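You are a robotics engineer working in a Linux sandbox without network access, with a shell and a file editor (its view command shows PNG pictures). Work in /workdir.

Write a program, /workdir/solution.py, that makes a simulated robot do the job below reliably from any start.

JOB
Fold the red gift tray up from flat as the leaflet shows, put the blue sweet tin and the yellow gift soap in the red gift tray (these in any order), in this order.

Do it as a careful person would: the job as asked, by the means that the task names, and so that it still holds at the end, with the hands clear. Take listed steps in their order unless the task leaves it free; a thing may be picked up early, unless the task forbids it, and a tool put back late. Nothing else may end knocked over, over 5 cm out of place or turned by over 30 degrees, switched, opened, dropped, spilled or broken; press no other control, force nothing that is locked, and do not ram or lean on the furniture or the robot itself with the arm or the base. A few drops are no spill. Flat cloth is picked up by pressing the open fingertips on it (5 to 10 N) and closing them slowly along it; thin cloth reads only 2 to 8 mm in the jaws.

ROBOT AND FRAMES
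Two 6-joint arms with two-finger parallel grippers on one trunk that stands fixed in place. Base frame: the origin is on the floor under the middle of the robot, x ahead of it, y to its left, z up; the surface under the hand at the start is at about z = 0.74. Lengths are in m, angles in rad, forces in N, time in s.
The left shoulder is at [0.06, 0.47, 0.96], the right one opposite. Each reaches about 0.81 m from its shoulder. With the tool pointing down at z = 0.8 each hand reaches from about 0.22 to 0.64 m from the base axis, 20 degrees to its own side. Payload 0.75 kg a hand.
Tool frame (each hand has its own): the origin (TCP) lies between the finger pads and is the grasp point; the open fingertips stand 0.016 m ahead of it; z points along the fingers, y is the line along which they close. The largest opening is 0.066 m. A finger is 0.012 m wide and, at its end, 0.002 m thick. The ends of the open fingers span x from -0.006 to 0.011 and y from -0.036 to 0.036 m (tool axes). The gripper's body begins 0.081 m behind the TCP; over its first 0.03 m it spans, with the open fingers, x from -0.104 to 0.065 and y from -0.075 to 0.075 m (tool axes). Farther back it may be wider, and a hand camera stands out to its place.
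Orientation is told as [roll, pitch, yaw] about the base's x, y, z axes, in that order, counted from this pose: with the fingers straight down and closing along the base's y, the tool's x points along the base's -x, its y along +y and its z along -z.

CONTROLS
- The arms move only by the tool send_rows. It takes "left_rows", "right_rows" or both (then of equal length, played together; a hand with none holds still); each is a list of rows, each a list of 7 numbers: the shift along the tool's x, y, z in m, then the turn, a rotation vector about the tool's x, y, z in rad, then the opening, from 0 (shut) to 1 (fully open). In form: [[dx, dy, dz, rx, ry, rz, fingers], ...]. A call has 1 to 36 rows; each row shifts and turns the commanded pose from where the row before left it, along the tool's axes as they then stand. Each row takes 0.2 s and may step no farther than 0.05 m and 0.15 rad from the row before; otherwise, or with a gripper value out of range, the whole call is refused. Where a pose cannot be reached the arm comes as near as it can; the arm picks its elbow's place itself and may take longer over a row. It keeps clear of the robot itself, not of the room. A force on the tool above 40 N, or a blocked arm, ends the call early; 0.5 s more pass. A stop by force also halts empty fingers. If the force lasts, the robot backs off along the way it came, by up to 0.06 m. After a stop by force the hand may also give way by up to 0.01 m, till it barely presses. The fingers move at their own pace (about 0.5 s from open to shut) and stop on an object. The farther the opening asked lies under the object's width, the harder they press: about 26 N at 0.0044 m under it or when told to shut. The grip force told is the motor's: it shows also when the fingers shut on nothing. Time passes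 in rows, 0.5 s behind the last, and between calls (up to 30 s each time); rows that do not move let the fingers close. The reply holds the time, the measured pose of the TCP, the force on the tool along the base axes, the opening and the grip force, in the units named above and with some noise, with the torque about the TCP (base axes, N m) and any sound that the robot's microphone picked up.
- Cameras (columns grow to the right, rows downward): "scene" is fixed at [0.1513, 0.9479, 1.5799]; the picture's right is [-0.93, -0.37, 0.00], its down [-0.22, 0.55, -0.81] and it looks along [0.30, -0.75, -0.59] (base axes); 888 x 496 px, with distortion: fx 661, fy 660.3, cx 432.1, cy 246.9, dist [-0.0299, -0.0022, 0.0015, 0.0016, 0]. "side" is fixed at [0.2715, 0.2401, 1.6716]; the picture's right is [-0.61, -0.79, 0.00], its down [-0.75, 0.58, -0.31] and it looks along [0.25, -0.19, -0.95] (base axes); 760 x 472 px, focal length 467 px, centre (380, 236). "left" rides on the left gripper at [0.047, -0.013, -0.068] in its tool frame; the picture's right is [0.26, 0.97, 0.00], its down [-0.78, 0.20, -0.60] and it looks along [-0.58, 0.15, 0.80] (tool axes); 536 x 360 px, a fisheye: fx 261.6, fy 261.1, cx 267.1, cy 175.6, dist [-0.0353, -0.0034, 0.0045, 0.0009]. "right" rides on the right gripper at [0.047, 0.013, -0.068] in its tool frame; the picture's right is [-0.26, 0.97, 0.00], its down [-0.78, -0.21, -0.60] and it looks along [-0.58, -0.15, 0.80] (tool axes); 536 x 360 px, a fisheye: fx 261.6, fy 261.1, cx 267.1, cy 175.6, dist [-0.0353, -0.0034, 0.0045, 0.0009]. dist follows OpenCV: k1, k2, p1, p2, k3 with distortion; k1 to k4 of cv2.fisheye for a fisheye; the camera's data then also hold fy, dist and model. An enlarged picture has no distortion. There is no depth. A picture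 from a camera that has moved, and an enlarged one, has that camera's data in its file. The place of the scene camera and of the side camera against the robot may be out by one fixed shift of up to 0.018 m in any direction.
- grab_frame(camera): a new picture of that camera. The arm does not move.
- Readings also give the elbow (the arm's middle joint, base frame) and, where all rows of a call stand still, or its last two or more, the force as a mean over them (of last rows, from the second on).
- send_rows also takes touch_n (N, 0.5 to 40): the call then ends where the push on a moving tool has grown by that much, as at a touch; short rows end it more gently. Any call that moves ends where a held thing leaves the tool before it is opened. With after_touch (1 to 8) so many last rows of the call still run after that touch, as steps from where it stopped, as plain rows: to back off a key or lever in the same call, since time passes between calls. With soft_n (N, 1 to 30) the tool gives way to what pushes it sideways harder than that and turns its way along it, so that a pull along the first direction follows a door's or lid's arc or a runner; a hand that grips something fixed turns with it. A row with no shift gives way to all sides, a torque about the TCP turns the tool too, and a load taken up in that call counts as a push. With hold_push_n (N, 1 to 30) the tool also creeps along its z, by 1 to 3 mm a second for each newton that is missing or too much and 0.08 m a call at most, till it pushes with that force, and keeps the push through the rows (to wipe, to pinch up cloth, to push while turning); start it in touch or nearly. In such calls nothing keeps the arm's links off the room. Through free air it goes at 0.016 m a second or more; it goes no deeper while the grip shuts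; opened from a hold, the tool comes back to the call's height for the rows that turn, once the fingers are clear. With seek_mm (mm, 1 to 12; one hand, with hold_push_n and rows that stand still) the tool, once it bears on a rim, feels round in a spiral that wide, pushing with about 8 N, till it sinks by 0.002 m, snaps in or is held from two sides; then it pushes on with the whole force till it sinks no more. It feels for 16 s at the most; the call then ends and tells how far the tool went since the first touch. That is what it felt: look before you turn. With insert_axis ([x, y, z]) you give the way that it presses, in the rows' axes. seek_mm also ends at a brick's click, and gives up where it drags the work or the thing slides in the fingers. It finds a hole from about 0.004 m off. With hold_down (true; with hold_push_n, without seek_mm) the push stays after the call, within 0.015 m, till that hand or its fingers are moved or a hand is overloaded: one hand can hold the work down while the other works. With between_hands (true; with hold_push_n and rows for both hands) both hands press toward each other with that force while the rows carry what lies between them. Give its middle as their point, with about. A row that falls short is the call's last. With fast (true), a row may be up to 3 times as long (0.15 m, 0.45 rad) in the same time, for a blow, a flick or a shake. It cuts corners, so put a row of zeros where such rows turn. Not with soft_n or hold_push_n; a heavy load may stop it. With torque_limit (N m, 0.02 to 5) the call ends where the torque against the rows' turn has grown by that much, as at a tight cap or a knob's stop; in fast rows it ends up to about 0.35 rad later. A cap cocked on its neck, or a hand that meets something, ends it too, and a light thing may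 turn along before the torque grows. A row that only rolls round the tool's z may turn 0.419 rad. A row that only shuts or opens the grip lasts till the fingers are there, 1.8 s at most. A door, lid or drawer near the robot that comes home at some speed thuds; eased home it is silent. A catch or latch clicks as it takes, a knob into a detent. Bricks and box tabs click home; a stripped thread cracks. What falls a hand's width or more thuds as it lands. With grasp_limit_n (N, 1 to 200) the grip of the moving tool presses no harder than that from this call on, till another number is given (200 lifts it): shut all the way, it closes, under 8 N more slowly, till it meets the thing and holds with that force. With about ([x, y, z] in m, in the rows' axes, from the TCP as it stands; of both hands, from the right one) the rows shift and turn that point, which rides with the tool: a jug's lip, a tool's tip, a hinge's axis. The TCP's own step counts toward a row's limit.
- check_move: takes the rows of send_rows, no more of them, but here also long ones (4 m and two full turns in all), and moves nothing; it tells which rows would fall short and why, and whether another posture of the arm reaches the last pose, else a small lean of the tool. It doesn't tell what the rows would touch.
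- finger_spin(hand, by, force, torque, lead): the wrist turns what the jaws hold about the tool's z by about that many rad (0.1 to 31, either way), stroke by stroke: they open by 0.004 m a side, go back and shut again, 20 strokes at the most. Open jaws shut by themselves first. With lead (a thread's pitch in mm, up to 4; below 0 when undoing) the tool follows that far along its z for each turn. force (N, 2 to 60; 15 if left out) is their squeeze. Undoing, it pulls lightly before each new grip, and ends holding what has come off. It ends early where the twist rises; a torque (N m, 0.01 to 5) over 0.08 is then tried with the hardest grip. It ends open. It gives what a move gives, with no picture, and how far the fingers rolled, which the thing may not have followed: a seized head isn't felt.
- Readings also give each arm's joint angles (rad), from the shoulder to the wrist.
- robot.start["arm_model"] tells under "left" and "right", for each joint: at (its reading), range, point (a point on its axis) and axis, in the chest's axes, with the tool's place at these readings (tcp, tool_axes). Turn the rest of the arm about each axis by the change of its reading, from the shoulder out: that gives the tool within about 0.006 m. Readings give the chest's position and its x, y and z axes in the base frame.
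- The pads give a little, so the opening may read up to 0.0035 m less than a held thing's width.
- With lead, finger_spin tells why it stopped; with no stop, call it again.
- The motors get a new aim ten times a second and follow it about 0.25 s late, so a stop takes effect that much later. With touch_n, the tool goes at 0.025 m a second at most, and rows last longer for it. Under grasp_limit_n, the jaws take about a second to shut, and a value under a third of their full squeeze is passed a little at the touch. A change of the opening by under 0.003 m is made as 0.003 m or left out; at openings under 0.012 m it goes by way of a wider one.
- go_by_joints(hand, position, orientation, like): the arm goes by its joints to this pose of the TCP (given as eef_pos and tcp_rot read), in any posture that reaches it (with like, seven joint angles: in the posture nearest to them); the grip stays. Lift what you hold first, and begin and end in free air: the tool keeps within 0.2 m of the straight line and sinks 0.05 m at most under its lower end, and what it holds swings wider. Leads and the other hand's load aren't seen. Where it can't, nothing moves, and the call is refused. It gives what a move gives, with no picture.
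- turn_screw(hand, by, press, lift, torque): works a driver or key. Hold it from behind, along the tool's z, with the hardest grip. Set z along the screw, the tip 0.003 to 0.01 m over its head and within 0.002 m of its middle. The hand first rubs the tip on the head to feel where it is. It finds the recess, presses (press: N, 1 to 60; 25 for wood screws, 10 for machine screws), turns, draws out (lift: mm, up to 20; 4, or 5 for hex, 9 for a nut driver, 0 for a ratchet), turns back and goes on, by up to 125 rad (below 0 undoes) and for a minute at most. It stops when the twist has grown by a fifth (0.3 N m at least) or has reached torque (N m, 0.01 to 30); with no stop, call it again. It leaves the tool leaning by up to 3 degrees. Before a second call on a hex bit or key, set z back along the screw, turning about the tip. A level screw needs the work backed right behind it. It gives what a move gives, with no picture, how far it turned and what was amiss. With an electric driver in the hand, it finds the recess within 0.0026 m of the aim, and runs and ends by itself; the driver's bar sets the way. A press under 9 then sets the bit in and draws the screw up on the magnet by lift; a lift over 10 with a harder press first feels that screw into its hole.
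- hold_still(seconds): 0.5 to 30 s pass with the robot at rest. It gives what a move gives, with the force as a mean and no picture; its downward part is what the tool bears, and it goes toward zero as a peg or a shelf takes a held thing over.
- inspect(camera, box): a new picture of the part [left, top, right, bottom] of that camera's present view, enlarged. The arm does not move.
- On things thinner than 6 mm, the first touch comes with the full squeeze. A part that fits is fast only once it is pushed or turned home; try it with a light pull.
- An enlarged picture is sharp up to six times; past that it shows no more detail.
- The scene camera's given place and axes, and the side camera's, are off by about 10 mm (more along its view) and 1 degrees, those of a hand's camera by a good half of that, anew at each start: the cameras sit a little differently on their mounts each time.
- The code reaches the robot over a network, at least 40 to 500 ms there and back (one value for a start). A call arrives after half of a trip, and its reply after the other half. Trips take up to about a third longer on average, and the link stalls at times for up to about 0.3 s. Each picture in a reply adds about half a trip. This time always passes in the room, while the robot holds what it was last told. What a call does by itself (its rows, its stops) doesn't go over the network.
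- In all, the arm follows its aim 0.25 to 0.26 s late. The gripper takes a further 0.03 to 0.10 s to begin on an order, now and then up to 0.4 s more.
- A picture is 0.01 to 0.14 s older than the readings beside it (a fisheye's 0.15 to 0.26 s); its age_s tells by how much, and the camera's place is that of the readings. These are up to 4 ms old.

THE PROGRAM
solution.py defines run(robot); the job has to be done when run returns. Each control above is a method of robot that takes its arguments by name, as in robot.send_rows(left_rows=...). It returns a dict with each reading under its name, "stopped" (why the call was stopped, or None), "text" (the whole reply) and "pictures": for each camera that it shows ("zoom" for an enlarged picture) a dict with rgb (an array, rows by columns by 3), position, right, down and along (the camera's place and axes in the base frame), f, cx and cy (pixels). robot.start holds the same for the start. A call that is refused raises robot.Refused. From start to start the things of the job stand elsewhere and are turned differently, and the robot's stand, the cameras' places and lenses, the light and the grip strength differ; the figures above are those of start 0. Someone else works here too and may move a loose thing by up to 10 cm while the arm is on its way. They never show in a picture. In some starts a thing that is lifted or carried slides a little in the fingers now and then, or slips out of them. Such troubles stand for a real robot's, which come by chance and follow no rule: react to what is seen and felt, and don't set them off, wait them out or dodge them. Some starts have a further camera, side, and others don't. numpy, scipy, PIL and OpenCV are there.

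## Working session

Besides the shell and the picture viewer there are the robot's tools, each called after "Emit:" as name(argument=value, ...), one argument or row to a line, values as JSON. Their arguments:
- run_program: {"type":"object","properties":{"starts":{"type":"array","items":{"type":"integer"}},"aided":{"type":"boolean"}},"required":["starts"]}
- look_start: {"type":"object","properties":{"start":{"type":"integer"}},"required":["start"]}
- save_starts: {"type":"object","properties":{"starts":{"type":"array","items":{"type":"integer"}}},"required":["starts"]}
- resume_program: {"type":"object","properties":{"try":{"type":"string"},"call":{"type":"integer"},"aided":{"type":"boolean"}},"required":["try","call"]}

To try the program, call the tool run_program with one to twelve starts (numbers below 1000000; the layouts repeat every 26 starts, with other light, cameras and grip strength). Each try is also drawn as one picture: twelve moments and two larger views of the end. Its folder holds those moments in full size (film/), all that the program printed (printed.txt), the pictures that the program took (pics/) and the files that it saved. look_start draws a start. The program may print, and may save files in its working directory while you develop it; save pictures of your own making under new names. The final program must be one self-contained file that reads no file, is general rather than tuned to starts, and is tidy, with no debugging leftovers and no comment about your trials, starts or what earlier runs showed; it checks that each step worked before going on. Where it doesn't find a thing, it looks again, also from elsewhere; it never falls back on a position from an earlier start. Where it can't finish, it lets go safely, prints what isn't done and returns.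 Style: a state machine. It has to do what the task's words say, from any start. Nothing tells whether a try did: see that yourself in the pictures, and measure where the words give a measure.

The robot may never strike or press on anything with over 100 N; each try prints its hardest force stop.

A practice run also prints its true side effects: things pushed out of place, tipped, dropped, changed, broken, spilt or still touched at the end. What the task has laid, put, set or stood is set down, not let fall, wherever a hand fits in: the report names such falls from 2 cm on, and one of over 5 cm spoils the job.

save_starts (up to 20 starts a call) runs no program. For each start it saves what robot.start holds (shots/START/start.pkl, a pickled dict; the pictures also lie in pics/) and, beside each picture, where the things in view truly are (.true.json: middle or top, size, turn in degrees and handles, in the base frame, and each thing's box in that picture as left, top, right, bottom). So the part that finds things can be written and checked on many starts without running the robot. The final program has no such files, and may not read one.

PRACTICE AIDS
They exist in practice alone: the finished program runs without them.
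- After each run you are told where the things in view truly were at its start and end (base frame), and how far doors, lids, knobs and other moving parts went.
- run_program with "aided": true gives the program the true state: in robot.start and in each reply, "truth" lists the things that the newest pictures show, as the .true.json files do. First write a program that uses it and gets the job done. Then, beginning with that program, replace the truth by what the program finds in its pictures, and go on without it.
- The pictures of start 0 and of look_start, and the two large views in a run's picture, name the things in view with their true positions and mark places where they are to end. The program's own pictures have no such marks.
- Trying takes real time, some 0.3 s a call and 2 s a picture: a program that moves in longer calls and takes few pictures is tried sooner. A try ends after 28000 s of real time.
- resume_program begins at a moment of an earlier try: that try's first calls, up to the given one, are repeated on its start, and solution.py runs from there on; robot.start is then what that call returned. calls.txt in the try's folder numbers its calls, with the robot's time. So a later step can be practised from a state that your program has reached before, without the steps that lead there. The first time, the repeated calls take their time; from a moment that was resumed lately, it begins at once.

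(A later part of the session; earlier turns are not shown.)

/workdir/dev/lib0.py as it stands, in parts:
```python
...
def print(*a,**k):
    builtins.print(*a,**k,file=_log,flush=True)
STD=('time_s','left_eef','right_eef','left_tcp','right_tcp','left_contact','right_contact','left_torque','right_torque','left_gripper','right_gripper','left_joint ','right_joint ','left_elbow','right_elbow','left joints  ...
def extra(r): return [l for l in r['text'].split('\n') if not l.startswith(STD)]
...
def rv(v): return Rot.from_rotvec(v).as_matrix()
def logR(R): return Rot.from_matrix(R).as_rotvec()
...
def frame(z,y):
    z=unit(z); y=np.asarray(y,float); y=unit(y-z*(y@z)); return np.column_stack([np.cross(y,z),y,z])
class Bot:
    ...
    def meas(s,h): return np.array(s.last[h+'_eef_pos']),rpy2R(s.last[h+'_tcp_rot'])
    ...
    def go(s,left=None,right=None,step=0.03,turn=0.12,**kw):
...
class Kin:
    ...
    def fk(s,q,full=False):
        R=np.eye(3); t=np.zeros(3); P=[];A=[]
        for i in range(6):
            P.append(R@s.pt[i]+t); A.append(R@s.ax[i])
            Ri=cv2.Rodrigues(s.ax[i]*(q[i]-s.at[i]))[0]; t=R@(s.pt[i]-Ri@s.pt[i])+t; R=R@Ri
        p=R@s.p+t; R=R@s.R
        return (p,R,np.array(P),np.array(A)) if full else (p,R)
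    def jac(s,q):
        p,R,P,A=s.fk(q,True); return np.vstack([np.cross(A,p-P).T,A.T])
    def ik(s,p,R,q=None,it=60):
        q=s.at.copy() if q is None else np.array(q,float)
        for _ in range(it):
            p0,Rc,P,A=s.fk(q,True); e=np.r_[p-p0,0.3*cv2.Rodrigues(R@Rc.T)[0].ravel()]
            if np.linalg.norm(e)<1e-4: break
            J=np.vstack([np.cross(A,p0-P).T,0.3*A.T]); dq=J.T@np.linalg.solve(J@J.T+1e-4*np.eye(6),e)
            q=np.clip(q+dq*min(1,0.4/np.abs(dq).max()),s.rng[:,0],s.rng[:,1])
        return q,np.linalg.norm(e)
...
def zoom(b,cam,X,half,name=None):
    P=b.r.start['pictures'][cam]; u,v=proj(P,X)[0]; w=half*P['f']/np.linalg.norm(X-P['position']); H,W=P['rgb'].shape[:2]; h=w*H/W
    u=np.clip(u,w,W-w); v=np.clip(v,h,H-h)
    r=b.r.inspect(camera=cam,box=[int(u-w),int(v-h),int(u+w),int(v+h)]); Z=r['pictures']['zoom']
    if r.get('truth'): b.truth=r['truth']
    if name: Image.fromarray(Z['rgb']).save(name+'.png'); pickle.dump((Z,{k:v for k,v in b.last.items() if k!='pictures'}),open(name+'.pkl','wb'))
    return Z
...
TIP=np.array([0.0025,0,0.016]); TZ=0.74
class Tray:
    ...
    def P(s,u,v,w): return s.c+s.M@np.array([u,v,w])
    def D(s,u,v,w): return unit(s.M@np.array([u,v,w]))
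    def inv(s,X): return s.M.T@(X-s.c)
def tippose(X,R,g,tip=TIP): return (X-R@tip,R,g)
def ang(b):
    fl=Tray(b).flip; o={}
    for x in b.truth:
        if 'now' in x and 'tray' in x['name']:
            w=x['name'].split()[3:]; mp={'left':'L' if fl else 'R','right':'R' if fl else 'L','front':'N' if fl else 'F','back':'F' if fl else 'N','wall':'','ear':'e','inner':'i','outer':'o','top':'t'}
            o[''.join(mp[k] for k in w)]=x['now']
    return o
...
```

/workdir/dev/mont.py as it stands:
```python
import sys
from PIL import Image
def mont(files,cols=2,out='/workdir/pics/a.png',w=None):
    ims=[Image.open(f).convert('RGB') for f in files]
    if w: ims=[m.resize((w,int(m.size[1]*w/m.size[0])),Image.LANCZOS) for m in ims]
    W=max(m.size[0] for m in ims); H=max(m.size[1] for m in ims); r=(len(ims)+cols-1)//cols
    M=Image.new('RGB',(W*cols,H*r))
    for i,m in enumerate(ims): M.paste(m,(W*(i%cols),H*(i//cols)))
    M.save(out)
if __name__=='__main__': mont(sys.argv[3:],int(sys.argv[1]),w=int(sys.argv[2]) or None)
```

```bash
cd /workdir; d=$(ls -d runs/*|tail -1); cat $d/log.txt; python3 dev/mont.py 2 600 $d/pics/*zoom.png
```

```text
[-0.0747  0.8542 -0.5145] [ 0.0872 -0.9962  0.    ]
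[1]   tray=[0. 0. 1.] -85.0 0 | l [79.4 -2.2 53.5] c[80. -0. 50.] F[ 7. -8.  2.] | r [ -76.9 -140.7   59. ] c[ -80. -145.   50.] F[3. 1. 3.]
[2]   tray=[0. 0. 1.] -85.0 0 | l [78.9 -1.6 25.3] c[80. -0. 20.] F[ 5. -6.  3.] | r [ -77.1 -141.    26.4] c[ -80. -145.   20.] F[ 0. -1.  3.]
[3]   tray=[0. 0. 1.] -85.0 0 | l [79.2 -2.  15.5] c[80. -0. 10.] F[ 6. -6.  5.] | r [ -77.3 -141.    16.9] c[ -80. -145.   10.] F[1. 0. 2.]
[4]   tray=[-1.  1.  1.] -85.0 0 | l [77.2 -0.3 12.3] c[80. -0.  0.] F[ 8. -7. 11.] | r [ -78.9 -141.9    6.1] c[ -80. -145.    0.] F[-3. -2.  4.]
[5]   tray=[-4.  4.  1.] -85.0 0 | l [73.9  2.9 12.1] c[ 80.  -0. -10.] F[10. -9. 19.] | r [ -79.3 -141.4    0.1] c[ -80. -145.  -10.] F[-8. -7. 14.]
[6]   tray=[-9.  7.  1.] -85.0 0 | l [70.2  6.4 11.9] c[ 80.  -0. -20.] F[ 14. -11.  24.] | r [ -78.3 -140.5   -0.2] c[ -80. -145.  -12.] F[-11.  -9.  20.]
[7]   tray=[-12.  10.   1.] -85.0 0 | l [66.8  9.8 12.1] c[ 80.  -0. -30.] F[ 15. -12.  30.] | r [ -78.3 -140.4   -0.3] c[ -80. -145.  -12.] F[-11.  -9.  19.]
[8]   tray=[-13.  11.   1.] -84.0 0 | l [66.4 10.1 12.1] c[ 80.  -0. -30.] F[ 15. -13.  31.] | r [ -76.8 -138.     0. ] c[ -80. -135.  -10.] F[-11. -15.  19.]
[9]   tray=[-13.  11.   1.] -84.0 0 | l [66.2 10.2 12.1] c[ 80.  -0. -30.] F[ 15. -14.  32.] | r [ -74.5 -131.2   -0.1] c[ -80. -128.  -10.] F[ -9. -13.  14.]
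[10]   tray=[-13.  11.   1.] -84.0 0 | l [66.  10.2 12.1] c[ 80.  -0. -30.] F[ 13. -12.  31.] | r [ -74.  -128.6   -0.2] c[ -80. -124.  -10.] F[ -8. -14.  16.]
[11]   tray=[-13.  11.   1.] -84.0 0 | l [65.9 10.5 12.1] c[ 80.  -0. -30.] F[ 14. -12.  31.] | r [ -73.6 -125.1   -0.2] c[ -80. -120.  -10.] F[ -7. -14.  14.]
[12]   tray=[-13.  11.   1.] -84.0 0 | l [65.8 10.5 12.1] c[ 80.  -0. -30.] F[ 14. -12.  32.] | r [ -73.1 -121.    -0.2] c[ -80. -116.  -10.] F[ -8. -15.  16.]
[13] 0  tray=[-14.  11.   1.] -84.0 0 | l [65.4 10.6 12.2] c[ 80.  -0. -30.] F[ 13. -11.  32.] | r [ -74.2 -120.4   -0.1] c[ -80. -117.    0.] F[ 5. -3.  1.]
[14] 10  tray=[-14.  11.   1.] -84.0 0 | l [65.1 10.7 12.2] c[ 80.  -0. -30.] F[ 14. -12.  32.] | r [ -80.7 -118.7   -0. ] c[ -80. -116.    8.] F[ 5.  2. -7.]
[15] 20  tray=[-14.  12.   1.] -84.0 0 | l [65.  10.8 12.2] c[ 80.  -0. -30.] F[ 13. -10.  32.] | r [ -82.5 -116.6    6.4] c[ -80. -114.   16.] F[ 4.  3. -6.]
[16] 30  tray=[-14.  12.   1.] -84.0 0 | l [65.  10.9 12.2] c[ 80.  -0. -30.] F[ 12. -10.  31.] | r [ -85.  -114.6   11.5] c[ -80. -111.   23.] F[-1. -0. -6.]
[17] 40  tray=[-14.  12.   1.] -84.0 0 | l [64.9 11.  12.2] c[ 80.  -0. -30.] F[12. -9. 32.] | r [ -85.3 -111.3   18.1] c[ -80. -106.   30.] F[-2. -2. -6.]
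[18] 50  tray=[-14.  12.   1.] -84.0 0 | l [64.8 11.  12.1] c[ 80.  -0. -30.] F[ 12. -10.  31.] | r [ -85.5 -106.1   22.9] c[ -80. -101.   35.] F[-2. -1. -6.]
[19] 60  tray=[-14.  12.   1.] -85.0 0 | l [64.8 11.1 12.1] c[ 80.  -0. -30.] F[ 12. -10.  31.] | r [-84.9 -99.3  27.9] c[-80. -94.  40.] F[-1. -1. -6.]
[20] 70  tray=[-14.  12.   1.] -85.0 0 | l [64.7 11.1 12.1] c[ 80.  -0. -30.] F[ 12. -10.  32.] | r [-84.3 -91.5  31.7] c[-80. -87.  43.] F[-2. -2. -5.]
[21]   tray=[-14.  12.   1.] -85.0 0 | l [64.7 11.2 12.1] c[ 80.  -0. -30.] F[11. -9. 32.] | r [ -79.6 -147.1   43.1] c[ -80. -150.   50.] F[ 7.  5. -6.]
[21]   tray=[-14.  12.   1.] -84.0 0 | l [64.4 11.5 12.4] c[ 80.  -0. -30.] F[10. -8. 31.] | r [ -81.3 -148.6   44. ] c[ -80. -150.   50.] F[ 7.  3. -5.]
```

View /workdir/pics/a.png

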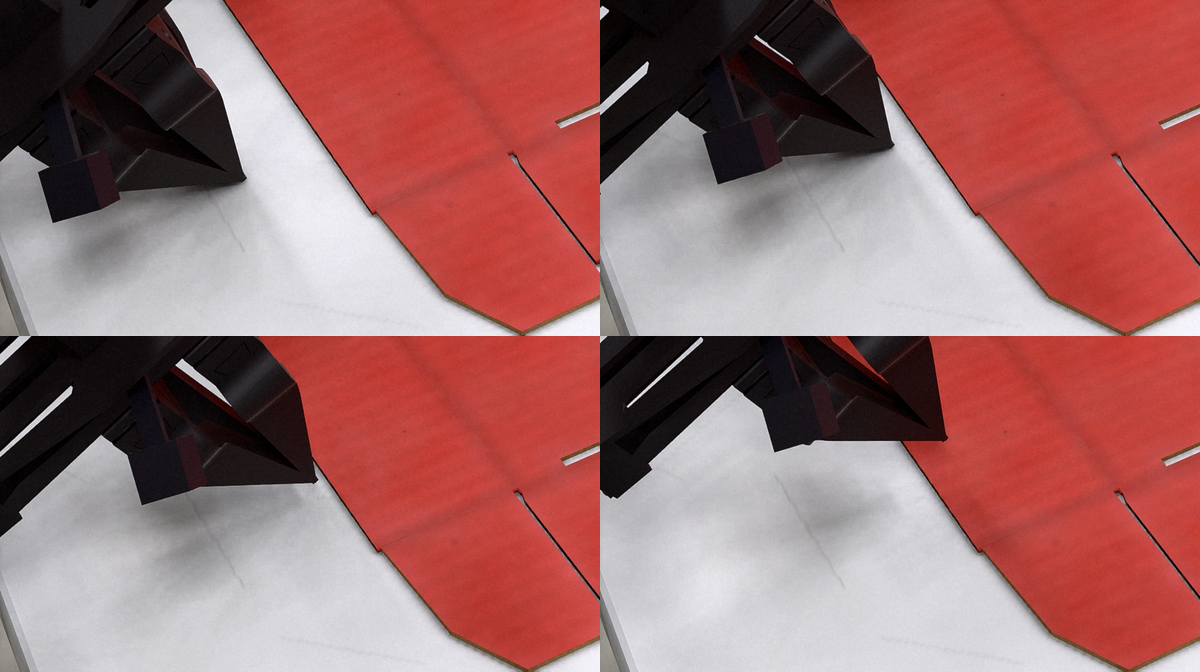

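```bash
cd /workdir/dev; cat > fitk.py <<'EOF'
import sys
from lib0 import *
import builtins; print=builtins.print
d=sys.argv[1]; s=d.split('start')[-1].strip('/')
st=pickle.load(open(f'../shots/{int(s)%26}/start.pkl','rb'))
L=pickle.load(open(d+'/jlog.pkl','rb'))
for h in ('left','right'):
    K=Kin(st,h); E=[];Tq=[]
    for hh,n,qc,q,F,M in L:
        if hh!=h: continue
        E.append(q-qc); Tq.append(K.jac(q).T@np.r_[F,M])
    E=np.array(E);Tq=np.array(Tq)
    for j in range(6):
        A=np.c_[E[:,j],np.ones(len(E))]; k=np.linalg.lstsq(A,Tq[:,j],rcond=None)[0]; print(h,j,k,np.std(A@k-Tq[:,j]).round(3),E[:,j].min().round(4),E[:,j].max().round(4))
    if h=='right': print(np.c_[E*1000,Tq].round(2))
EOF
python3 fitk.py ../runs/010_start4
```

```text
left 0 [87.1406  0.5398] 0.31 0.0007 0.0057
left 1 [237.9135   2.0457] 0.74 -0.0698 -0.0092
left 2 [437.8172   1.5811] 0.763 -0.0139 0.0007
left 3 [63.0556  0.3974] 0.07 -0.0143 0.0067
left 4 [72.9834  0.9377] 0.309 0.0042 0.0195
left 5 [-10.9656   0.123 ] 0.024 0.0095 0.0167
right 0 [101.0489   0.1725] 0.447 -0.0048 0.0219
right 1 [125.1782  -0.4981] 0.835 -0.0277 0.0241
right 2 [189.0977   0.3526] 0.96 -0.0119 0.0142
right 3 [-8.7716  0.2326] 0.367 -0.0222 0.0069
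right 4 [142.4248  -0.1469] 0.632 -0.0051 0.0148
right 5 [-3.749   0.0442] 0.025 -0.0065 0.0181
[[ -3.72 -13.6  -11.4    6.92  11.39  -6.47   0.42  -1.75  -2.02  -0.34  -0.3    0.04]
 [ -3.68 -11.29  -8.61   2.67   5.75  -4.69   0.18  -1.02  -0.41  -0.02   0.29   0.04]
 [ -3.69 -12.31  -6.4   -0.55   5.47   0.04  -0.09  -1.08  -0.77  -0.14   0.25   0.05]
 [ -3.7  -12.86  -2.95   2.82   6.07  -5.59  -0.48  -1.     0.63   0.13   0.9    0.08]
 [ -3.72 -22.9    1.72   3.96  10.6   -4.78  -0.05  -3.64   1.72   0.41   1.76   0.07]
 [ -1.72 -27.72   2.75  -3.97  12.77   5.95  -0.18  -5.34   2.09   0.46   2.27   0.06]
 [ -1.72 -27.72   2.75  -5.96  14.77   7.95  -0.21  -5.03   2.12   0.44   2.24   0.03]
 [ 17.15 -25.74  12.79  -9.39  13.28  13.41   2.    -4.18   3.43   0.85   2.03  -0.04]
 [ 17.51 -24.51   6.75  -6.22  11.01  11.3    1.81  -2.78   3.16   0.8    1.51   0.01]
 [ 21.72 -25.91   9.96 -10.37  10.04  15.07   2.36  -3.97   2.47   0.72   1.41  -0.  ]
 [ 21.85 -26.4   11.33 -10.8    8.    16.05   2.36  -3.22   2.56   0.74   1.26   0.02]
 [ 21.88 -24.95   9.86  -9.53   8.89  15.22   2.7   -3.63   2.75   0.8    1.35   0.02]
 [ 14.63   2.89   1.28 -22.17  -5.07  18.13   2.49  -1.26  -1.53  -0.08  -1.15  -0.03]
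 [  4.19  20.41  -0.4  -15.46  -2.48  15.64   1.02   1.64  -0.91  -0.05  -1.36  -0.03]
 [  1.85  22.25   2.54 -16.73  -3.02  14.31   0.41   1.58  -0.8   -0.09  -1.07  -0.02]
 [  2.39  22.21   8.71 -13.6   -3.75  12.27   0.14   2.73   1.55   0.33  -0.39  -0.03]
 [  3.52  20.56  11.35 -13.94  -4.53  14.93   0.11   2.9    2.28   0.46  -0.11  -0.05]
 [  5.83  21.87  14.16 -13.26  -4.07  15.22  -0.16   2.84   2.21   0.46  -0.02  -0.  ]
 [  3.85  20.88  11.71 -11.19  -3.11  12.18   0.02   2.67   1.83   0.43  -0.16   0.02]
 [  5.08  20.52  10.54 -10.46  -3.45  10.91  -0.05   2.39   2.11   0.38   0.09  -0.05]
 [ -4.83  24.1  -11.85  -7.93  -2.61   2.21   0.41   0.63  -2.57  -0.38  -1.65   0.05]]
```

```bash
cd /workdir/dev; cat > e4.py <<'EOF'
def run(robot):
    b=Bot(robot); T=Tray(b)
    RL=frame(T.D(-0.6,0.0,-1),T.D(0,1,0))
    RR=frame(T.D(0.6,0,-1),T.D(0,1,0))
    b.go(left=tippose(T.P(0.16,0,0.1),RL,0),right=tippose(T.P(-0.16,0,0.1),RR,0)); st(b,T)
    q0={h:b.K[h].ik(*b.cmd[h][:2],b.q(h))[0] for h in b.cmd}
    def jgo(dq,**kw):
        b.go(**{h:[(*b.K[h].fk(q0[h]+dq),0)]*3 for h in b.cmd},**kw)
    for j in range(6):
        for a in (0.02,0.04,0.06,0.04,0.02,0,-0.02,-0.04,-0.06,-0.04,-0.02,0):
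            jgo(np.eye(6)[j]*a)
    b.go(left=tippose(T.P(0.25,-0.05,0.03),RL,0),right=tippose(T.P(-0.2,-0.12,0.03),RR,0)); st(b,T)
    b.go(left=tippose(T.P(0.25,-0.05,0.005),RL,0),right=tippose(T.P(-0.2,-0.12,-0.005),RR,0),step=0.005); st(b,T)
    q0={h:b.q(h) for h in b.cmd}
    Kj=np.array([100,200,300,40,60,20.])
    for F in ([0,0,-5],[0,0,-10],[0,0,-15],[0,0,-20],[0,0,-25],[8,0,-25],[0,8,-25],[-8,0,-25],[0,-8,-25],[0,0,-25],[0,0,-15],[0,0,-5]):
        b.go(**{h:[(*b.K[h].fk(q0[h]+b.K[h].jac(q0[h])[:3].T@np.array(F)/Kj),0)]*3 for h in b.cmd},step=0.005); st(b,T,F)
EOF
cat lib0.py e4.py > ../solution.py
```

```text
(no output)
```

Emit:
run_program(
  starts=[4],
  aided=true,
)

```text
start 4: the program ran to its end; ended at 113 s after 87 calls; force stops 0; side effects: none; picture: runs/011_start4/film.png
truly, at the start (base frame, m): red gift tray middle [0.444, -0.026, 0.741], turned -85.0 degrees; blue sweet tin middle [0.352, 0.346, 0.76], turned 5.0 degrees; red gift tray inside top [0.448, -0.025, 0.742], turned -85.0 degrees; yellow gift soap middle [0.5, -0.3, 0.756], turned 172.0 degrees; red gift tray left inner wall middle [0.427, 0.162, 0.741], turned to 0.0 degrees (shut 90.0, open 0.0); red gift tray left wall top middle [0.429, 0.134, 0.741], turned to 0.0 degrees (shut 90.0, open 0.0); red gift tray left outer wall middle [0.432, 0.106, 0.741], turned to 0.0 degrees (shut 90.0, open 0.0); red gift tray left front ear middle [0.336, 0.1, 0.741], turned to 0.0 degrees (shut 90.0, open 0.0); red gift tray left back ear middle [0.527, 0.118, 0.741], turned to 0.0 degrees (shut 90.0, open 0.0); red gift tray right front ear middle [0.361, -0.169, 0.741], turned to 0.0 degrees (shut 90.0, open 0.0); red gift tray front wall middle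 [0.347, -0.034, 0.741], turned to 0.0 degrees (shut 90.0, open 0.0); red gift tray right outer wall middle [0.456, -0.157, 0.741], turned to 0.0 degrees (shut 90.0, open 0.0); red gift tray right wall top middle [0.459, -0.185, 0.741], turned to 0.0 degrees (shut 90.0, open 0.0); red gift tray right inner wall middle [0.462, -0.213, 0.741], turned to 0.0 degrees (shut 90.0, open 0.0); red gift tray back wall middle [0.541, -0.017, 0.741], turned to 0.0 degrees (shut 90.0, open 0.0); red gift tray right back ear middle [0.552, -0.151, 0.741], turned to 0.0 degrees (shut 90.0, open 0.0)
truly, at the end (base frame, m): red gift tray middle [0.444, -0.026, 0.741], turned -85.0 degrees; blue sweet tin middle [0.352, 0.346, 0.76], turned 5.0 degrees; red gift tray inside top [0.448, -0.025, 0.742], turned -85.0 degrees; yellow gift soap middle [0.5, -0.3, 0.756], turned 172.0 degrees; red gift tray right front ear middle [0.361, -0.169, 0.741], turned to 0.0 degrees (shut 90.0, open 0.0); red gift tray left inner wall middle [0.427, 0.162, 0.741], turned to 0.0 degrees (shut 90.0, open 0.0); red gift tray left wall top middle [0.429, 0.134, 0.741], turned to 0.0 degrees (shut 90.0, open 0.0); red gift tray left front ear middle [0.336, 0.1, 0.741], turned to 0.0 degrees (shut 90.0, open 0.0); red gift tray right inner wall middle [0.462, -0.213, 0.741], turned to 0.0 degrees (shut 90.0, open 0.0); red gift tray right wall top middle [0.459, -0.185, 0.741], turned to 0.0 degrees (shut 90.0, open 0.0); red gift tray left outer wall middle [0.432, 0.106, 0.741], turned to 0.0 degrees (shut 90.0, open 0.0); red gift tray right outer wall middle [0.456, -0.157, 0.741], turned to 0.0 degrees (shut 90.0, open 0.0); red gift tray left back ear middle [0.527, 0.118, 0.741], turned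 to 0.0 degrees (shut 90.0, open 0.0); red gift tray front wall middle [0.347, -0.034, 0.741], turned to 0.0 degrees (shut 90.0, open 0.0); red gift tray right back ear middle [0.552, -0.151, 0.741], turned to 0.0 degrees (shut 90.0, open 0.0); red gift tray back wall middle [0.541, -0.017, 0.741], turned to 0.0 degrees (shut 90.0, open 0.0)
truly, parts that move: red gift tray left inner wall turns from 90 (shut) to 0 (open) degrees: 0 at the start, 0 to 0 on the way, 0 at the end; red gift tray left wall top turns from 90 (shut) to 0 (open) degrees: 0 at the start, 0 to 0 on the way, 0 at the end; red gift tray left outer wall turns from 90 (shut) to 0 (open) degrees: 0 at the start, 0 to 0 on the way, 0 at the end; red gift tray left front ear turns from 90 (shut) to 0 (open) degrees: 0 at the start, 0 to 0 on the way, 0 at the end; red gift tray left back ear turns from 90 (shut) to 0 (open) degrees: 0 at the start, 0 to 0 on the way, 0 at the end; red gift tray right front ear turns from 90 (shut) to 0 (open) degrees: 0 at the start, 0 to 0 on the way, 0 at the end; red gift tray front wall turns from 90 (shut) to 0 (open) degrees: 0 at the start, 0 to 0 on the way, 0 at the end; red gift tray right outer wall turns from 90 (shut) to 0 (open) degrees: 0 at the start, 0 to 0 on the way, 0 at the end
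```

```bash
cd /workdir/dev; d=$(ls -d ../runs/*|tail -1); cat $d/log.txt; cat > fitk2.py <<'EOF'
import sys
from lib0 import *
import builtins; print=builtins.print
d=sys.argv[1]; s=d.split('start')[-1].strip('/')
st=pickle.load(open(f'../shots/{int(s)%26}/start.pkl','rb'))
L=pickle.load(open(d+'/jlog.pkl','rb'))
for h in ('left','right'):
    K=Kin(st,h); l=[x for x in L if x[0]==h]
    E=np.array([x[3]-x[2] for x in l]); Tq=np.array([K.jac(x[3]).T@np.r_[x[4],x[5]] for x in l])
    for j in range(6): print(h,j,(E[1+12*j:13+12*j,j]*1000).round(0),Tq[1+12*j:13+12*j,j].round(1))
    print(np.c_[E*1000,Tq][-12:].round(1))
EOF
python3 fitk2.py $d
```

```text
[1]   tray=[0. 0. 1.] -85.0 0 | l [160.2  -2.8 103.6] c[160.   0. 100.] F[ 5. -8.  1.] | r [-156.3    0.8  108.1] c[-160.   -0.  100.] F[2. 3. 3.]
   EXTRA ['left_mean force: [-6.28, 4.71, 1.7]', 'right_mean force: [-2.06, -1.66, 2.19]']
   EXTRA ['left_mean force: [-5.24, 4.22, 1.98]', 'right_mean force: [0.48, -0.62, 2.2]']
   EXTRA ['left_mean force: [-6.55, 4.82, 1.17]', 'right_mean force: [-0.72, -1.17, 1.88]']
   EXTRA ['left_mean force: [-2.72, 1.11, 1.64]', 'right_mean force: [-5.61, -2.14, 1.34]']
   EXTRA ['left_mean force: [-6.6, 3.76, 1.68]', 'right_mean force: [-3.05, -1.01, 1.44]']
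   EXTRA ['left_mean force: [-2.56, 1.68, 2.13]', 'right_mean force: [-0.07, 0.67, 1.94]']
   EXTRA ['left_mean force: [-1.97, 1.35, 1.44]', 'right_mean force: [-1.07, 0.23, 1.95]']
   EXTRA ['left_mean force: [-3.71, 1.88, 1.5]', 'right_mean force: [3.3, 1.49, 2.11]']
   EXTRA ['left_mean force: [-0.53, 0.05, 1.62]', 'right_mean force: [4.18, 1.63, 2.05]']
   EXTRA ['left_mean force: [-0.22, 0.23, 1.69]', 'right_mean force: [-0.37, -0.38, 1.5]']
   EXTRA ['left_mean force: [-3.11, 2.3, 0.77]', 'right_mean force: [2.43, 0.06, 2.03]']
   EXTRA ['left_mean force: [-3.01, 2.18, 1.12]', 'right_mean force: [3.84, 0.83, 1.65]']
   EXTRA ['left_mean force: [-2.0, 1.5, 2.8]', 'right_mean force: [-2.21, -0.83, 2.71]']
   EXTRA ['left_mean force: [-2.49, 1.9, 3.14]', 'right_mean force: [-1.91, -0.7, 2.43]']
   EXTRA ['left_mean force: [-3.09, 2.45, 2.49]', 'right_mean force: [-5.38, -2.68, 1.86]']
   EXTRA ['left_mean force: [-0.85, -0.12, -1.22]', 'right_mean force: [2.45, 0.46, -0.93]']
   EXTRA ['left_mean force: [-0.11, -0.48, -4.67]', 'right_mean force: [-0.72, -0.14, -5.36]']
   EXTRA ['left_mean force: [0.95, -1.19, -6.12]', 'right_mean force: [0.0, 0.15, -5.41]']
   EXTRA ['left_mean force: [2.92, -2.08, -5.25]', 'right_mean force: [0.66, -0.28, -4.73]']
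   EXTRA ['left_mean force: [2.95, -1.62, -4.88]', 'right_mean force: [1.99, 0.47, -4.99]']
   EXTRA ['left_mean force: [1.84, -1.3, -5.21]', 'right_mean force: [4.5, 1.64, -4.38]']
   EXTRA ['left_mean force: [1.89, -1.18, -0.94]', 'right_mean force: [0.83, -0.03, -1.31]']
   EXTRA ['left_mean force: [-2.61, 2.09, 1.7]', 'right_mean force: [-4.38, -1.86, 1.77]']
   EXTRA ['left_mean force: [-1.46, 1.3, 2.77]', 'right_mean force: [-1.56, -0.45, 3.08]']
   EXTRA ['left_mean force: [2.44, -1.02, 3.21]', 'right_mean force: [2.65, 1.1, 2.62]']
   EXTRA ['left_mean force: [1.23, -0.95, 2.95]', 'right_mean force: [2.4, 0.78, 3.41]']
   EXTRA ['left_mean force: [1.75, -1.29, 2.3]', 'right_mean force: [2.65, 1.02, 2.29]']
   EXTRA ['left_mean force: [-8.14, 4.86, 1.26]', 'right_mean force: [-9.59, -3.57, 1.01]']
   EXTRA ['left_mean force: [-7.46, 4.87, 1.2]', 'right_mean force: [-9.3, -4.13, 1.03]']
   EXTRA ['left_mean force: [-8.96, 4.93, 1.6]', 'right_mean force: [-8.68, -3.63, 0.84]']
   EXTRA ['left_mean force: [-8.36, 5.11, 1.53]', 'right_mean force: [-8.0, -3.8, 0.69]']
   EXTRA ['left_mean force: [-7.85, 4.98, 0.96]', 'right_mean force: [-9.0, -3.65, 0.0]']
   EXTRA ['left_mean force: [-8.65, 4.67, 0.32]', 'right_mean force: [-9.72, -3.45, -0.08]']
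   EXTRA ['left_mean force: [1.45, -1.03, 2.35]', 'right_mean force: [3.88, 1.12, 2.28]']
   EXTRA ['left_mean force: [2.86, -1.54, 3.01]', 'right_mean force: [3.82, 1.16, 2.2]']
   EXTRA ['left_mean force: [3.18, -1.91, 2.43]', 'right_mean force: [3.21, 1.18, 2.95]']
   EXTRA ['left_mean force: [-2.23, 0.83, 1.34]', 'right_mean force: [-1.32, -0.54, 2.12]']
   EXTRA ['left_mean force: [-2.87, 1.87, 1.74]', 'right_mean force: [0.23, 0.79, 2.0]']
   EXTRA ['left_mean force: [2.69, -1.42, 2.03]', 'right_mean force: [0.68, 0.56, 1.73]']
   EXTRA ['left_mean force: [-1.01, 1.04, 1.93]', 'right_mean force: [-0.15, -0.09, 1.82]']
   EXTRA ['left_mean force: [0.44, -0.42, 1.63]', 'right_mean force: [0.94, 0.34, 1.42]']
   EXTRA ['left_mean force: [-3.35, 2.14, 1.27]', 'right_mean force: [0.31, 0.32, 1.25]']
   EXTRA ['left_mean force: [-2.4, 1.45, 1.73]', 'right_mean force: [-2.1, -1.15, 1.09]']
   EXTRA ['left_mean force: [-2.56, 2.32, 1.49]', 'right_mean force: [-2.09, -1.01, 1.1]']
   EXTRA ['left_mean force: [-2.03, 1.44, 1.56]', 'right_mean force: [-4.16, -1.81, 0.65]']
   EXTRA ['left_mean force: [-6.36, 3.46, 0.62]', 'right_mean force: [-3.89, -1.63, 0.62]']
   EXTRA ['left_mean force: [-0.94, 0.84, 2.17]', 'right_mean force: [-2.86, -1.26, 1.71]']
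   EXTRA ['left_mean force: [-0.74, 1.32, 1.71]', 'right_mean force: [2.98, 0.85, 2.49]']
   EXTRA ['left_mean force: [-5.03, 3.08, 0.59]', 'right_mean force: [2.72, 1.46, 1.4]']
   EXTRA ['left_mean force: [-1.62, 1.22, 0.67]', 'right_mean force: [-1.0, 0.21, 0.49]']
   EXTRA ['left_mean force: [-1.35, 1.37, 0.72]', 'right_mean force: [2.31, 0.88, 0.67]']
   EXTRA ['left_mean force: [-2.08, 1.94, 1.6]', 'right_mean force: [1.36, 0.35, 1.57]']
   EXTRA ['left_mean force: [-0.16, 0.61, 1.63]', 'right_mean force: [0.81, -0.19, 1.46]']
   EXTRA ['left_mean force: [-4.4, 2.87, 1.01]', 'right_mean force: [1.0, 0.4, 1.75]']
   EXTRA ['left_mean force: [-1.24, 0.93, 1.99]', 'right_mean force: [2.87, 0.71, 1.54]']
   EXTRA ['left_mean force: [-1.04, 1.11, 1.54]', 'right_mean force: [-0.87, -0.89, 1.52]']
   EXTRA ['left_mean force: [-1.6, 1.19, 2.05]', 'right_mean force: [3.51, 0.95, 2.0]']
   EXTRA ['left_mean force: [-3.02, 1.44, 0.89]', 'right_mean force: [1.31, 0.6, 0.13]']
   EXTRA ['left_mean force: [-3.54, 1.41, 0.63]', 'right_mean force: [-0.84, -0.15, 0.38]']
   EXTRA ['left_mean force: [-1.35, 0.32, 0.76]', 'right_mean force: [-0.5, 0.32, 0.46]']
   EXTRA ['left_mean force: [-2.32, 1.36, 0.24]', 'right_mean force: [0.29, 0.26, 0.4]']
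   EXTRA ['left_mean force: [-2.38, 1.47, 0.32]', 'right_mean force: [0.26, 0.38, 0.31]']
   EXTRA ['left_mean force: [-2.85, 2.31, 0.99]', 'right_mean force: [-1.2, -0.75, 0.84]']
   EXTRA ['left_mean force: [2.31, -0.83, 1.58]', 'right_mean force: [-3.06, -1.18, 0.05]']
   EXTRA ['left_mean force: [-3.85, 2.05, 0.99]', 'right_mean force: [-2.29, -1.15, 0.27]']
   EXTRA ['left_mean force: [-3.8, 2.43, 1.34]', 'right_mean force: [-3.59, -1.68, -0.02]']
   EXTRA ['left_mean force: [-0.45, 0.0, 1.71]', 'right_mean force: [-2.42, -1.13, 0.98]']
   EXTRA ['left_mean force: [-0.73, -0.58, 1.65]', 'right_mean force: [-6.75, -2.23, -0.06]']
   EXTRA ['left_mean force: [-0.26, 0.09, 1.83]', 'right_mean force: [0.44, 0.23, 0.98]']
   EXTRA ['left_mean force: [0.09, -0.05, 1.53]', 'right_mean force: [-3.35, -1.12, -0.32]']
   EXTRA ['left_mean force: [-0.11, -0.34, 1.35]', 'right_mean force: [1.31, 0.27, 0.97]']
   EXTRA ['left_mean force: [-2.65, 1.27, 0.34]', 'right_mean force: [-2.31, -1.32, 1.14]']
[74]   tray=[0. 0. 1.] -85.0 0 | l [247.  -52.6  23.3] c[250. -50.  30.] F[-5.  7. -5.] | r [-197.  -121.3   25.7] c[-200. -120.   30.] F[ 3.  8. -6.]
[75]   tray=[0. 0. 1.] -85.0 0 | l [245.9 -48.9  10.2] c[250. -50.   5.] F[ 1. -3.  4.] | r [-195.8 -119.     3.1] c[-200. -120.   -5.] F[-7. -9. 17.]
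   EXTRA ['left_mean force: [-1.62, 1.86, 3.96]', 'right_mean force: [-2.89, -6.45, 12.23]']
[76] [0, 0, -5]  tray=[0. 0. 1.] -85.0 0 | l [244.6 -49.3  10. ] c[249. -51.   5.] F[ 2. -2.  4.] | r [-195.8 -119.     3.2] c[-198. -121.   -1.] F[-6. -3. 11.]
   EXTRA ['left_mean force: [-4.39, 1.77, 7.8]', 'right_mean force: [-1.83, -3.07, 9.48]']
[77] [0, 0, -10]  tray=[0. 0. 1.] -85.0 0 | l [245.9 -50.6   7.3] c[251. -54.   0.] F[ 2. -4.  8.] | r [-195.4 -118.3    3.1] c[-200. -124.   -5.] F[-3. -2. 10.]
   EXTRA ['left_mean force: [-1.1, 1.58, 13.27]', 'right_mean force: [-0.72, 0.12, 12.37]']
[78] [0, 0, -15]  tray=[0. 0. 1.] -85.0 0 | l [245.8 -50.5   7.2] c[254. -56.  -4.] F[ 2.  0. 13.] | r [-195.6 -118.2    3. ] c[-202. -126.   -9.] F[ 0. -0. 13.]
   EXTRA ['left_mean force: [-0.47, 0.71, 18.53]', 'right_mean force: [0.43, -0.52, 20.81]']
[79] [0, 0, -20]  tray=[0. 0. 1.] -85.0 0 | l [245.8 -50.4   7.1] c[257. -59.  -9.] F[ 0. -0. 18.] | r [-195.5 -118.1    3. ] c[-204. -129.  -13.] F[ 0. -0. 22.]
   EXTRA ['left_mean force: [-3.57, -2.11, 21.39]', 'right_mean force: [-0.07, -2.36, 28.84]']
[80] [0, 0, -25]  tray=[0. 0. 1.] -85.0 0 | l [245.8 -50.3   6.9] c[260. -62. -14.] F[-1. -5. 21.] | r [-195.5 -118.     2.9] c[-206. -132.  -17.] F[-3.  0. 30.]
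   EXTRA ['left_mean force: [-14.23, -1.31, 25.15]', 'right_mean force: [-15.18, 1.01, 28.87]']
[81] [8, 0, -25]  tray=[0. 0. 1.] -85.0 0 | l [245.9 -49.8   7.1] c[263. -46. -10.] F[  0. -14.  26.] | r [-195.5 -117.5    2.7] c[-212. -117.  -14.] F[  1. -15.  31.]
   EXTRA ['left_mean force: [-2.3, -11.98, 24.92]', 'right_mean force: [-0.36, -14.07, 29.1]']
[82] [0, 8, -25]  tray=[0. 0. 1.] -85.0 0 | l [246.3 -49.9   6.9] c[270. -56. -17.] F[-12.  -3.  25.] | r [-195.  -117.8    2.9] c[-196. -135.  -14.] F[-15.  -1.  30.]
   EXTRA ['left_mean force: [7.43, -2.37, 19.52]', 'right_mean force: [8.5, 0.21, 22.7]']
[83] [-8, 0, -25]  tray=[0. 0. 1.] -85.0 0 | l [245.8 -50.9   7.2] c[256. -77. -17.] F[-3.  8. 19.] | r [-195.5 -118.4    3.3] c[-202. -146.  -20.] F[-1.  7. 22.]
   EXTRA ['left_mean force: [-3.08, 9.33, 22.87]', 'right_mean force: [-3.22, 12.2, 23.38]']
[84] [0, -8, -25]  tray=[0. 0. 1.] -85.0 0 | l [245.4 -50.9   7.2] c[249. -68. -10.] F[11. -3. 24.] | r [-195.8 -118.1    3. ] c[-217. -129.  -21.] F[13. -2. 24.]
   EXTRA ['left_mean force: [-1.1, 1.42, 28.26]', 'right_mean force: [-1.42, 0.81, 26.61]']
[85] [0, 0, -25]  tray=[0. 0. 1.] -85.0 0 | l [245.7 -50.5   7. ] c[260. -62. -14.] F[ 2.  0. 29.] | r [-195.6 -117.9    3. ] c[-206. -132.  -17.] F[ 1. -3. 28.]
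   EXTRA ['left_mean force: [-5.13, 2.17, 15.8]', 'right_mean force: [-1.03, -0.72, 14.56]']
[86] [0, 0, -15]  tray=[0. 0. 1.] -85.0 0 | l [245.7 -50.7   7.3] c[254. -56.  -4.] F[ 3. -4. 17.] | r [-195.6 -118.2    3.1] c[-202. -126.   -9.] F[ 3. -2. 12.]
   EXTRA ['left_mean force: [-3.49, 2.57, 5.58]', 'right_mean force: [-1.9, -0.24, 3.63]']
[87] [0, 0, -5]  tray=[0. 0. 1.] -85.0 0 | l [245.4 -50.5   7.7] c[249. -51.   5.] F[ 3. -3.  3.] | r [-195.1 -118.     3.3] c[-198. -121.   -1.] F[ 0. -2.  3.]
left 0 [-1. -0.  1.  3.  1.  1.  6.  3.  6. -0.  1. -0.] [ 0.7  0.6  0.2  0.3  1.2  0.5  0.5  0.8 -0.2  0.5  0.1  0.2]
left 1 [-15. -15. -14.   6.  24.  30.  28.  30.  29.   9. -11. -12.] [-1.3 -1.  -0.8  0.8  2.4  2.6  2.5  1.8  1.7  0.2 -0.6 -1.1]
left 2 [ -5.  -9. -10.  -0.   4.  -0.   4.   1.   2. -13. -10.  -6.] [-2.1 -1.4 -1.6  3.1  3.   3.4  3.1  3.   3.  -1.3 -1.7 -1.7]
left 3 [-5. -9.  6.  6.  5.  4. 12.  8.  5. -4.  2. -1.] [-0.1 -0.1  0.2  0.2  0.1 -0.   0.2 -0.1 -0.1 -0.4  0.1 -0.1]
left 4 [ 2. -4. -5.  7.  6.  7.  7.  6.  4.  1. -3. -2.] [0.8 0.1 0.  0.7 0.1 1.  0.6 0.4 0.1 0.4 0.2 0.2]
left 5 [ -1.  -5.  -6.   2.   5.   4.  -2.  -7. -11.  -7. -16.  -2.] [-0.  -0.1 -0.  -0.   0.  -0.  -0.  -0.  -0.1  0.  -0.1  0. ]
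[[  5.   -8.6  -3.5   9.3   3.4   0.1   0.3  -1.1   0.5  -0.1   0.7  -0. ]
 [  4.  -12.5  -6.6  10.8   7.9  -8.    0.5  -2.4   0.3   0.1   0.8   0. ]
 [  4.  -21.3 -10.9  16.2  12.3  -5.   -0.5  -4.8  -2.1   0.4   0.7  -0. ]
 [  5.  -31.  -14.2  14.7  14.7   0.    0.2  -6.8  -3.2   0.7   1.2  -0. ]
 [  7.  -40.8 -21.5  10.1  17.1  13.    1.4  -7.8  -2.9   0.9   1.8   0.1]
 [ 24.9 -33.7  -9.1  11.   36.9   0.    4.   -7.4   0.5   0.4   4.1   0.1]
 [ 30.1 -45.1 -22.5  37.2  27.8   4.1   4.3 -10.4  -6.5   2.    3.1   0.1]
 [-12.9 -48.8 -28.   26.2  -2.6  -5.   -1.5  -9.5  -7.7   1.5  -0.7  -0. ]
 [-18.1 -38.4 -14.6  -3.1   5.5  -0.   -2.4  -7.9  -1.3   0.    0.6  -0. ]
 [  7.  -40.8 -19.5  13.1  17.1  -1.   -0.2 -10.9  -5.1   0.9   1.7  -0.1]
 [  4.  -21.3 -12.9   7.2  13.3  -1.    0.1  -5.5  -1.1   0.3   1.1   0.1]
 [  4.   -1.7  -6.3   0.5   6.4   1.9   0.1  -0.3   1.3  -0.3   0.6  -0. ]]
right 0 [-2. -1.  0.  4.  5.  4.  3.  4.  5. -3. -2. -3.] [ 0.3 -0.5  0.1  1.6  0.5  0.5  0.1  0.3 -0.2 -0.3 -0.6 -0.6]
right 1 [-12. -11. -12.   8.  28.  32.  33.  30.  29.   9.  -7. -10.] [-0.9 -1.  -0.8  0.4  1.3  2.5  2.3  1.7  1.5  0.1 -0.7 -0.9]
right 2 [ -7. -13. -10.   3.   4.  10.  12.  10.   5.  -8. -10.  -9.] [-1.5 -1.7 -1.4  3.7  3.1  3.1  3.   3.3  3.4 -2.  -1.8 -2.1]
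right 3 [ 2.  9.  4. 12. 13. 12.  7.  8. 11. -2.  0.  5.] [-0.1  0.2  0.   0.2  0.3  0.2  0.  -0.1 -0.2 -0.3 -0.3  0.3]
right 4 [-2. -0. -8.  5.  8.  5.  4.  9.  2. -5. -6. -7.] [-0.8 -0.1 -0.8  0.1  0.1  0.2 -0.2  0.6 -0.1 -0.7 -0.3 -0.3]
right 5 [-7. -8. -9. -3.  5.  0. -4.  2. -4. -3. -4. -5.] [ 0.   0.  -0.   0.   0.1  0.1  0.1  0.1 -0.1 -0.  -0.  -0. ]
[[  0.   -8.6  -2.8   6.1   6.1  -4.9  -1.   -2.6   0.6  -0.3   0.6  -0. ]
 [  0.  -17.5  -5.3  20.4  10.1 -11.   -0.5  -3.   -0.5   0.1   0.7  -0. ]
 [  0.  -26.2  -7.9  23.6  16.2  -9.    0.1  -4.5  -1.9   0.7   1.3   0.1]
 [  2.  -35.  -10.5  28.8  20.2  -9.    0.2  -7.4  -3.1   0.9   1.9   0. ]
 [  2.  -43.7 -13.1  37.9  24.3 -18.   -0.9 -10.2  -4.2   1.1   2.3   0.1]
 [ 20.2 -36.2  -3.3  19.1  43.8  -4.    3.3  -7.7   1.6   0.3   4.9   0.1]
 [-19.7 -40.5  -9.6  16.6   7.3  -0.   -4.3  -9.2  -2.1   0.2   0.7   0.1]
 [-15.2 -52.2 -25.   33.8   3.9   4.9  -1.9  -9.4  -6.5   1.6   0.4   0.1]
 [ 25.7 -46.9 -18.7  36.3  37.3   2.    4.3  -8.8  -4.6   1.9   4.    0.1]
 [  5.  -43.7 -14.1  23.9  21.3   0.    1.   -9.2  -3.4   1.1   2.6   0. ]
 [  2.  -26.2  -7.9  16.6  12.2  -0.    1.   -4.   -1.4   0.6   1.3   0.1]
 [  2.   -8.6  -3.8  12.    2.   -6.8   0.3  -0.7   0.3  -0.1   0.2  -0. ]]
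```

```bash
cd /workdir/dev; sed -i "s/'chest ')/'chest ','left_mean','right_mean')/" lib0.py; cat >> lib0.py <<'EOF'
KJ=np.array([100,200,300,40,60,20.]); DEAD=np.array([3,17,8,5,5,4])*1e-3; BIAS=np.array([-1,-7,0,-3,-1,0])*1e-3
class Bot2(Bot):
    """waypoints are (tip position, R, opening, force[, tip offset]) ; des holds the wanted pose"""
    def __init__(s,robot):
        super().__init__(robot)
        s.des={h:[s.cmd[h][0]+s.cmd[h][1]@TIP,s.cmd[h][1],s.cmd[h][2],np.zeros(3)] for h in s.cmd}
        s.qd={h:s.K[h].ik(*s.cmd[h][:2],s.q(h))[0] for h in s.cmd}; s.play={h:np.zeros(6) for h in s.cmd}
    def mv(s,left=None,right=None,step=0.025,turn=0.11,**kw):
        W={h:(w if isinstance(w,list) else [w]) for h,w in (('left',left),('right',right)) if w is not None}
        W={h:[(np.array(x[0],float),x[1],x[2],np.array(x[3] if len(x)>3 else (0,0,0),float)) for x in w] for h,w in W.items()}
        K=len(next(iter(W.values()))); ns=[1]*K
        for h,w in W.items():
            p,R,g,F=s.des[h]
            for k,(p1,R1,g1,F1) in enumerate(w):
                ns[k]=max(ns[k],int(np.ceil(max(np.linalg.norm(p1-p)/step,np.linalg.norm(logR(R.T@R1))/turn,np.linalg.norm(F1-F)/6)-1e-6))); p,R,F=p1,R1,F1
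        out={}
        for h,w in W.items():
            out[h]=[]
            for (p1,R1,g1,F1),n in zip(w,ns):
                p,R,g,F=s.des[h]; wv=logR(R.T@R1)
                for i in range(1,n+1):
                    t=i/n; Rt=R@rv(wv*t); X=p+(p1-p)*t; Ft=F+(F1-F)*t
                    q,e=s.K[h].ik(X-Rt@TIP,Rt,s.qd[h])
                    if e>1e-3: print('   IK FAIL',h,q,e)
                    s.play[h]=np.clip(s.play[h]+(q-s.qd[h])/0.003,-1,1); s.qd[h]=q
                    qc=q+s.K[h].jac(q).T@np.r_[Ft,np.cross(Rt@TIP,Ft)]/KJ+DEAD*s.play[h]+BIAS
                    out[h].append((*s.K[h].fk(qc),g+(g1-g)*t))
                s.des[h]=[p1,R1,g1,F1]
        return s.go(**out,step=0.049,turn=0.149,**kw)
def st(b,T,tag='',hands=('left','right')):
    a=ang(b); t=[x for x in b.truth if x['name']=='red gift tray'][0]
    f=lambda v,k=1:'('+' '.join(f'{x*k:.0f}' for x in v)+')'
    o=f"[{b.n}] {tag} "+' '.join(f'{k}={a[k]:.0f}' for k in ('N','F','LNe','LFe','RNe','RFe','Lo','Lt','Li','Ro','Rt','Ri') if k in a and abs(a[k])>0.5)+f" T{f(T.inv(np.array(t['centre'])),1000)}{t['yaw']:.0f}/{t['tilt']}"
    for h in hands:
        p,R=b.meas(h)
        o+=f" | {h[0]} {f(T.inv(p+R@TIP),1000)} d{f(T.inv(b.des[h][0]),1000)} F{f(T.M.T@b.last[h+'_contact_force'])}"
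    print(o)
EOF
cat > e3.py <<'EOF'
def run(robot):
    b=Bot2(robot); T=Tray(b)
    RL=frame(T.D(-0.6,0.0,-1),T.D(0,1,0))
    RR=frame(T.D(0,0.6,-1),T.D(0,-1,0))
    b.mv(left=(T.P(0.08,0,0.05),RL,0),right=(T.P(-0.08,-0.14,0.05),RR,0)); st(b,T)
    b.mv(left=(T.P(0.08,0,0.012),RL,0,(0,0,-2)),right=(T.P(-0.08,-0.14,0.0),RR,0,(0,0,-2)),step=0.006); st(b,T)
    b.mv(left=(T.P(0.08,0,0.012),RL,0,(0,0,-20))); st(b,T); r=('right',)
    for v in (-0.13,-0.125,-0.120,-0.116,-0.112):
        b.mv(right=(T.P(-0.08,v,0.0),RR,0,(0,0,-2)),step=0.003); st(b,T,'',r)
    zoom(b,'scene',T.P(-0.08,-0.12,0.02),0.07)
    for th in (3,6,10,15,20,30,40,50,60,70):
        a=np.radians(th); ra=0.047
        b.mv(right=(T.P(-0.08,-0.071-ra*np.cos(a),ra*np.sin(a)),RR,0,T.M@[0,4*np.cos(a),-4*np.sin(a)]),step=0.003); st(b,T,th,r)
        if th in (6,20,50): zoom(b,'scene',T.P(-0.08,-0.12,0.02),0.07)
    b.mv(right=(T.P(-0.08,-0.15,0.05),RR,0)); st(b,T)
    b.last=robot.hold_still(seconds=5); b.truth=b.last['truth']; st(b,T)
EOF
cat lib0.py e3.py > ../solution.py
```

```text
(no output)
```

Emit:
run_program(
  starts=[4],
  aided=true,
)

```text
start 4: the program ran to its end; ended at 31 s after 24 calls; force stops 0; side effects: gift tray is still touched; picture: runs/012_start4/film.png
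truly, at the start (base frame, m): red gift tray middle [0.444, -0.026, 0.741], turned -85.0 degrees; blue sweet tin middle [0.352, 0.346, 0.76], turned 5.0 degrees; red gift tray inside top [0.448, -0.025, 0.742], turned -85.0 degrees; yellow gift soap middle [0.5, -0.3, 0.756], turned 172.0 degrees; red gift tray left inner wall middle [0.427, 0.162, 0.741], turned to 0.0 degrees (shut 90.0, open 0.0); red gift tray left wall top middle [0.429, 0.134, 0.741], turned to 0.0 degrees (shut 90.0, open 0.0); red gift tray left outer wall middle [0.432, 0.106, 0.741], turned to 0.0 degrees (shut 90.0, open 0.0); red gift tray left front ear middle [0.336, 0.1, 0.741], turned to 0.0 degrees (shut 90.0, open 0.0); red gift tray left back ear middle [0.527, 0.118, 0.741], turned to 0.0 degrees (shut 90.0, open 0.0); red gift tray right front ear middle [0.361, -0.169, 0.741], turned to 0.0 degrees (shut 90.0, open 0.0); red gift tray front wall middle [0.347, -0.034, 0.741], turned to 0.0 degrees (shut 90.0, open 0.0); red gift tray right outer wall middle [0.456, -0.157, 0.741], turned to 0.0 degrees (shut 90.0, open 0.0); red gift tray right wall top middle [0.459, -0.185, 0.741], turned to 0.0 degrees (shut 90.0, open 0.0); red gift tray right inner wall middle [0.462, -0.213, 0.741], turned to 0.0 degrees (shut 90.0, open 0.0); red gift tray back wall middle [0.541, -0.017, 0.741], turned to 0.0 degrees (shut 90.0, open 0.0); red gift tray right back ear middle [0.552, -0.151, 0.741], turned to 0.0 degrees (shut 90.0, open 0.0)
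truly, at the end (base frame, m): red gift tray middle [0.449, -0.025, 0.741], turned -82.0 degrees; blue sweet tin middle [0.352, 0.346, 0.76], turned 5.0 degrees; red gift tray inside top [0.453, -0.024, 0.742], turned -82.0 degrees; yellow gift soap middle [0.5, -0.3, 0.756], turned 172.0 degrees; red gift tray left outer wall middle [0.431, 0.106, 0.741], turned to 0.0 degrees (shut 90.0, open 0.0); red gift tray left wall top middle [0.428, 0.134, 0.741], turned to -0.0 degrees (shut 90.0, open 0.0); red gift tray left front ear middle [0.336, 0.096, 0.741], turned to 0.0 degrees (shut 90.0, open 0.0); red gift tray left inner wall middle [0.424, 0.162, 0.741], turned to -0.0 degrees (shut 90.0, open 0.0); red gift tray left back ear middle [0.526, 0.122, 0.741], turned to 0.0 degrees (shut 90.0, open 0.0); red gift tray right front ear middle [0.373, -0.171, 0.741], turned to 0.0 degrees (shut 90.0, open 0.0); red gift tray front wall middle [0.353, -0.038, 0.741], turned to 0.0 degrees (shut 90.0, open 0.0); red gift tray back wall middle [0.545, -0.012, 0.741], turned to 0.0 degrees (shut 90.0, open 0.0); red gift tray right outer wall middle [0.467, -0.155, 0.741], turned to 0.1 degrees (shut 90.0, open 0.0); red gift tray right wall top middle [0.471, -0.183, 0.741], turned to -0.0 degrees (shut 90.0, open 0.0); red gift tray right inner wall middle [0.475, -0.211, 0.741], turned to -0.0 degrees (shut 90.0, open 0.0); red gift tray right back ear middle [0.562, -0.146, 0.741], turned to 0.0 degrees (shut 90.0, open 0.0)
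truly, parts that move: red gift tray left inner wall turns from 90 (shut) to 0 (open) degrees: 0 at the start, 0 to 0 on the way, -0 at the end; red gift tray left wall top turns from 90 (shut) to 0 (open) degrees: 0 at the start, 0 to 0 on the way, -0 at the end; red gift tray left outer wall turns from 90 (shut) to 0 (open) degrees: 0 at the start, 0 to 0 on the way, 0 at the end; red gift tray left front ear turns from 90 (shut) to 0 (open) degrees: 0 at the start, 0 to 0 on the way, 0 at the end; red gift tray left back ear turns from 90 (shut) to 0 (open) degrees: 0 at the start, 0 to 0 on the way, 0 at the end; red gift tray right front ear turns from 90 (shut) to 0 (open) degrees: 0 at the start, 0 to 0 on the way, 0 at the end; red gift tray front wall turns from 90 (shut) to 0 (open) degrees: 0 at the start, 0 to 0 on the way, 0 at the end; red gift tray right outer wall turns from 90 (shut) to 0 (open) degrees: 0 at the start, 0 to 0.1 on the way, 0.1 at the end
```

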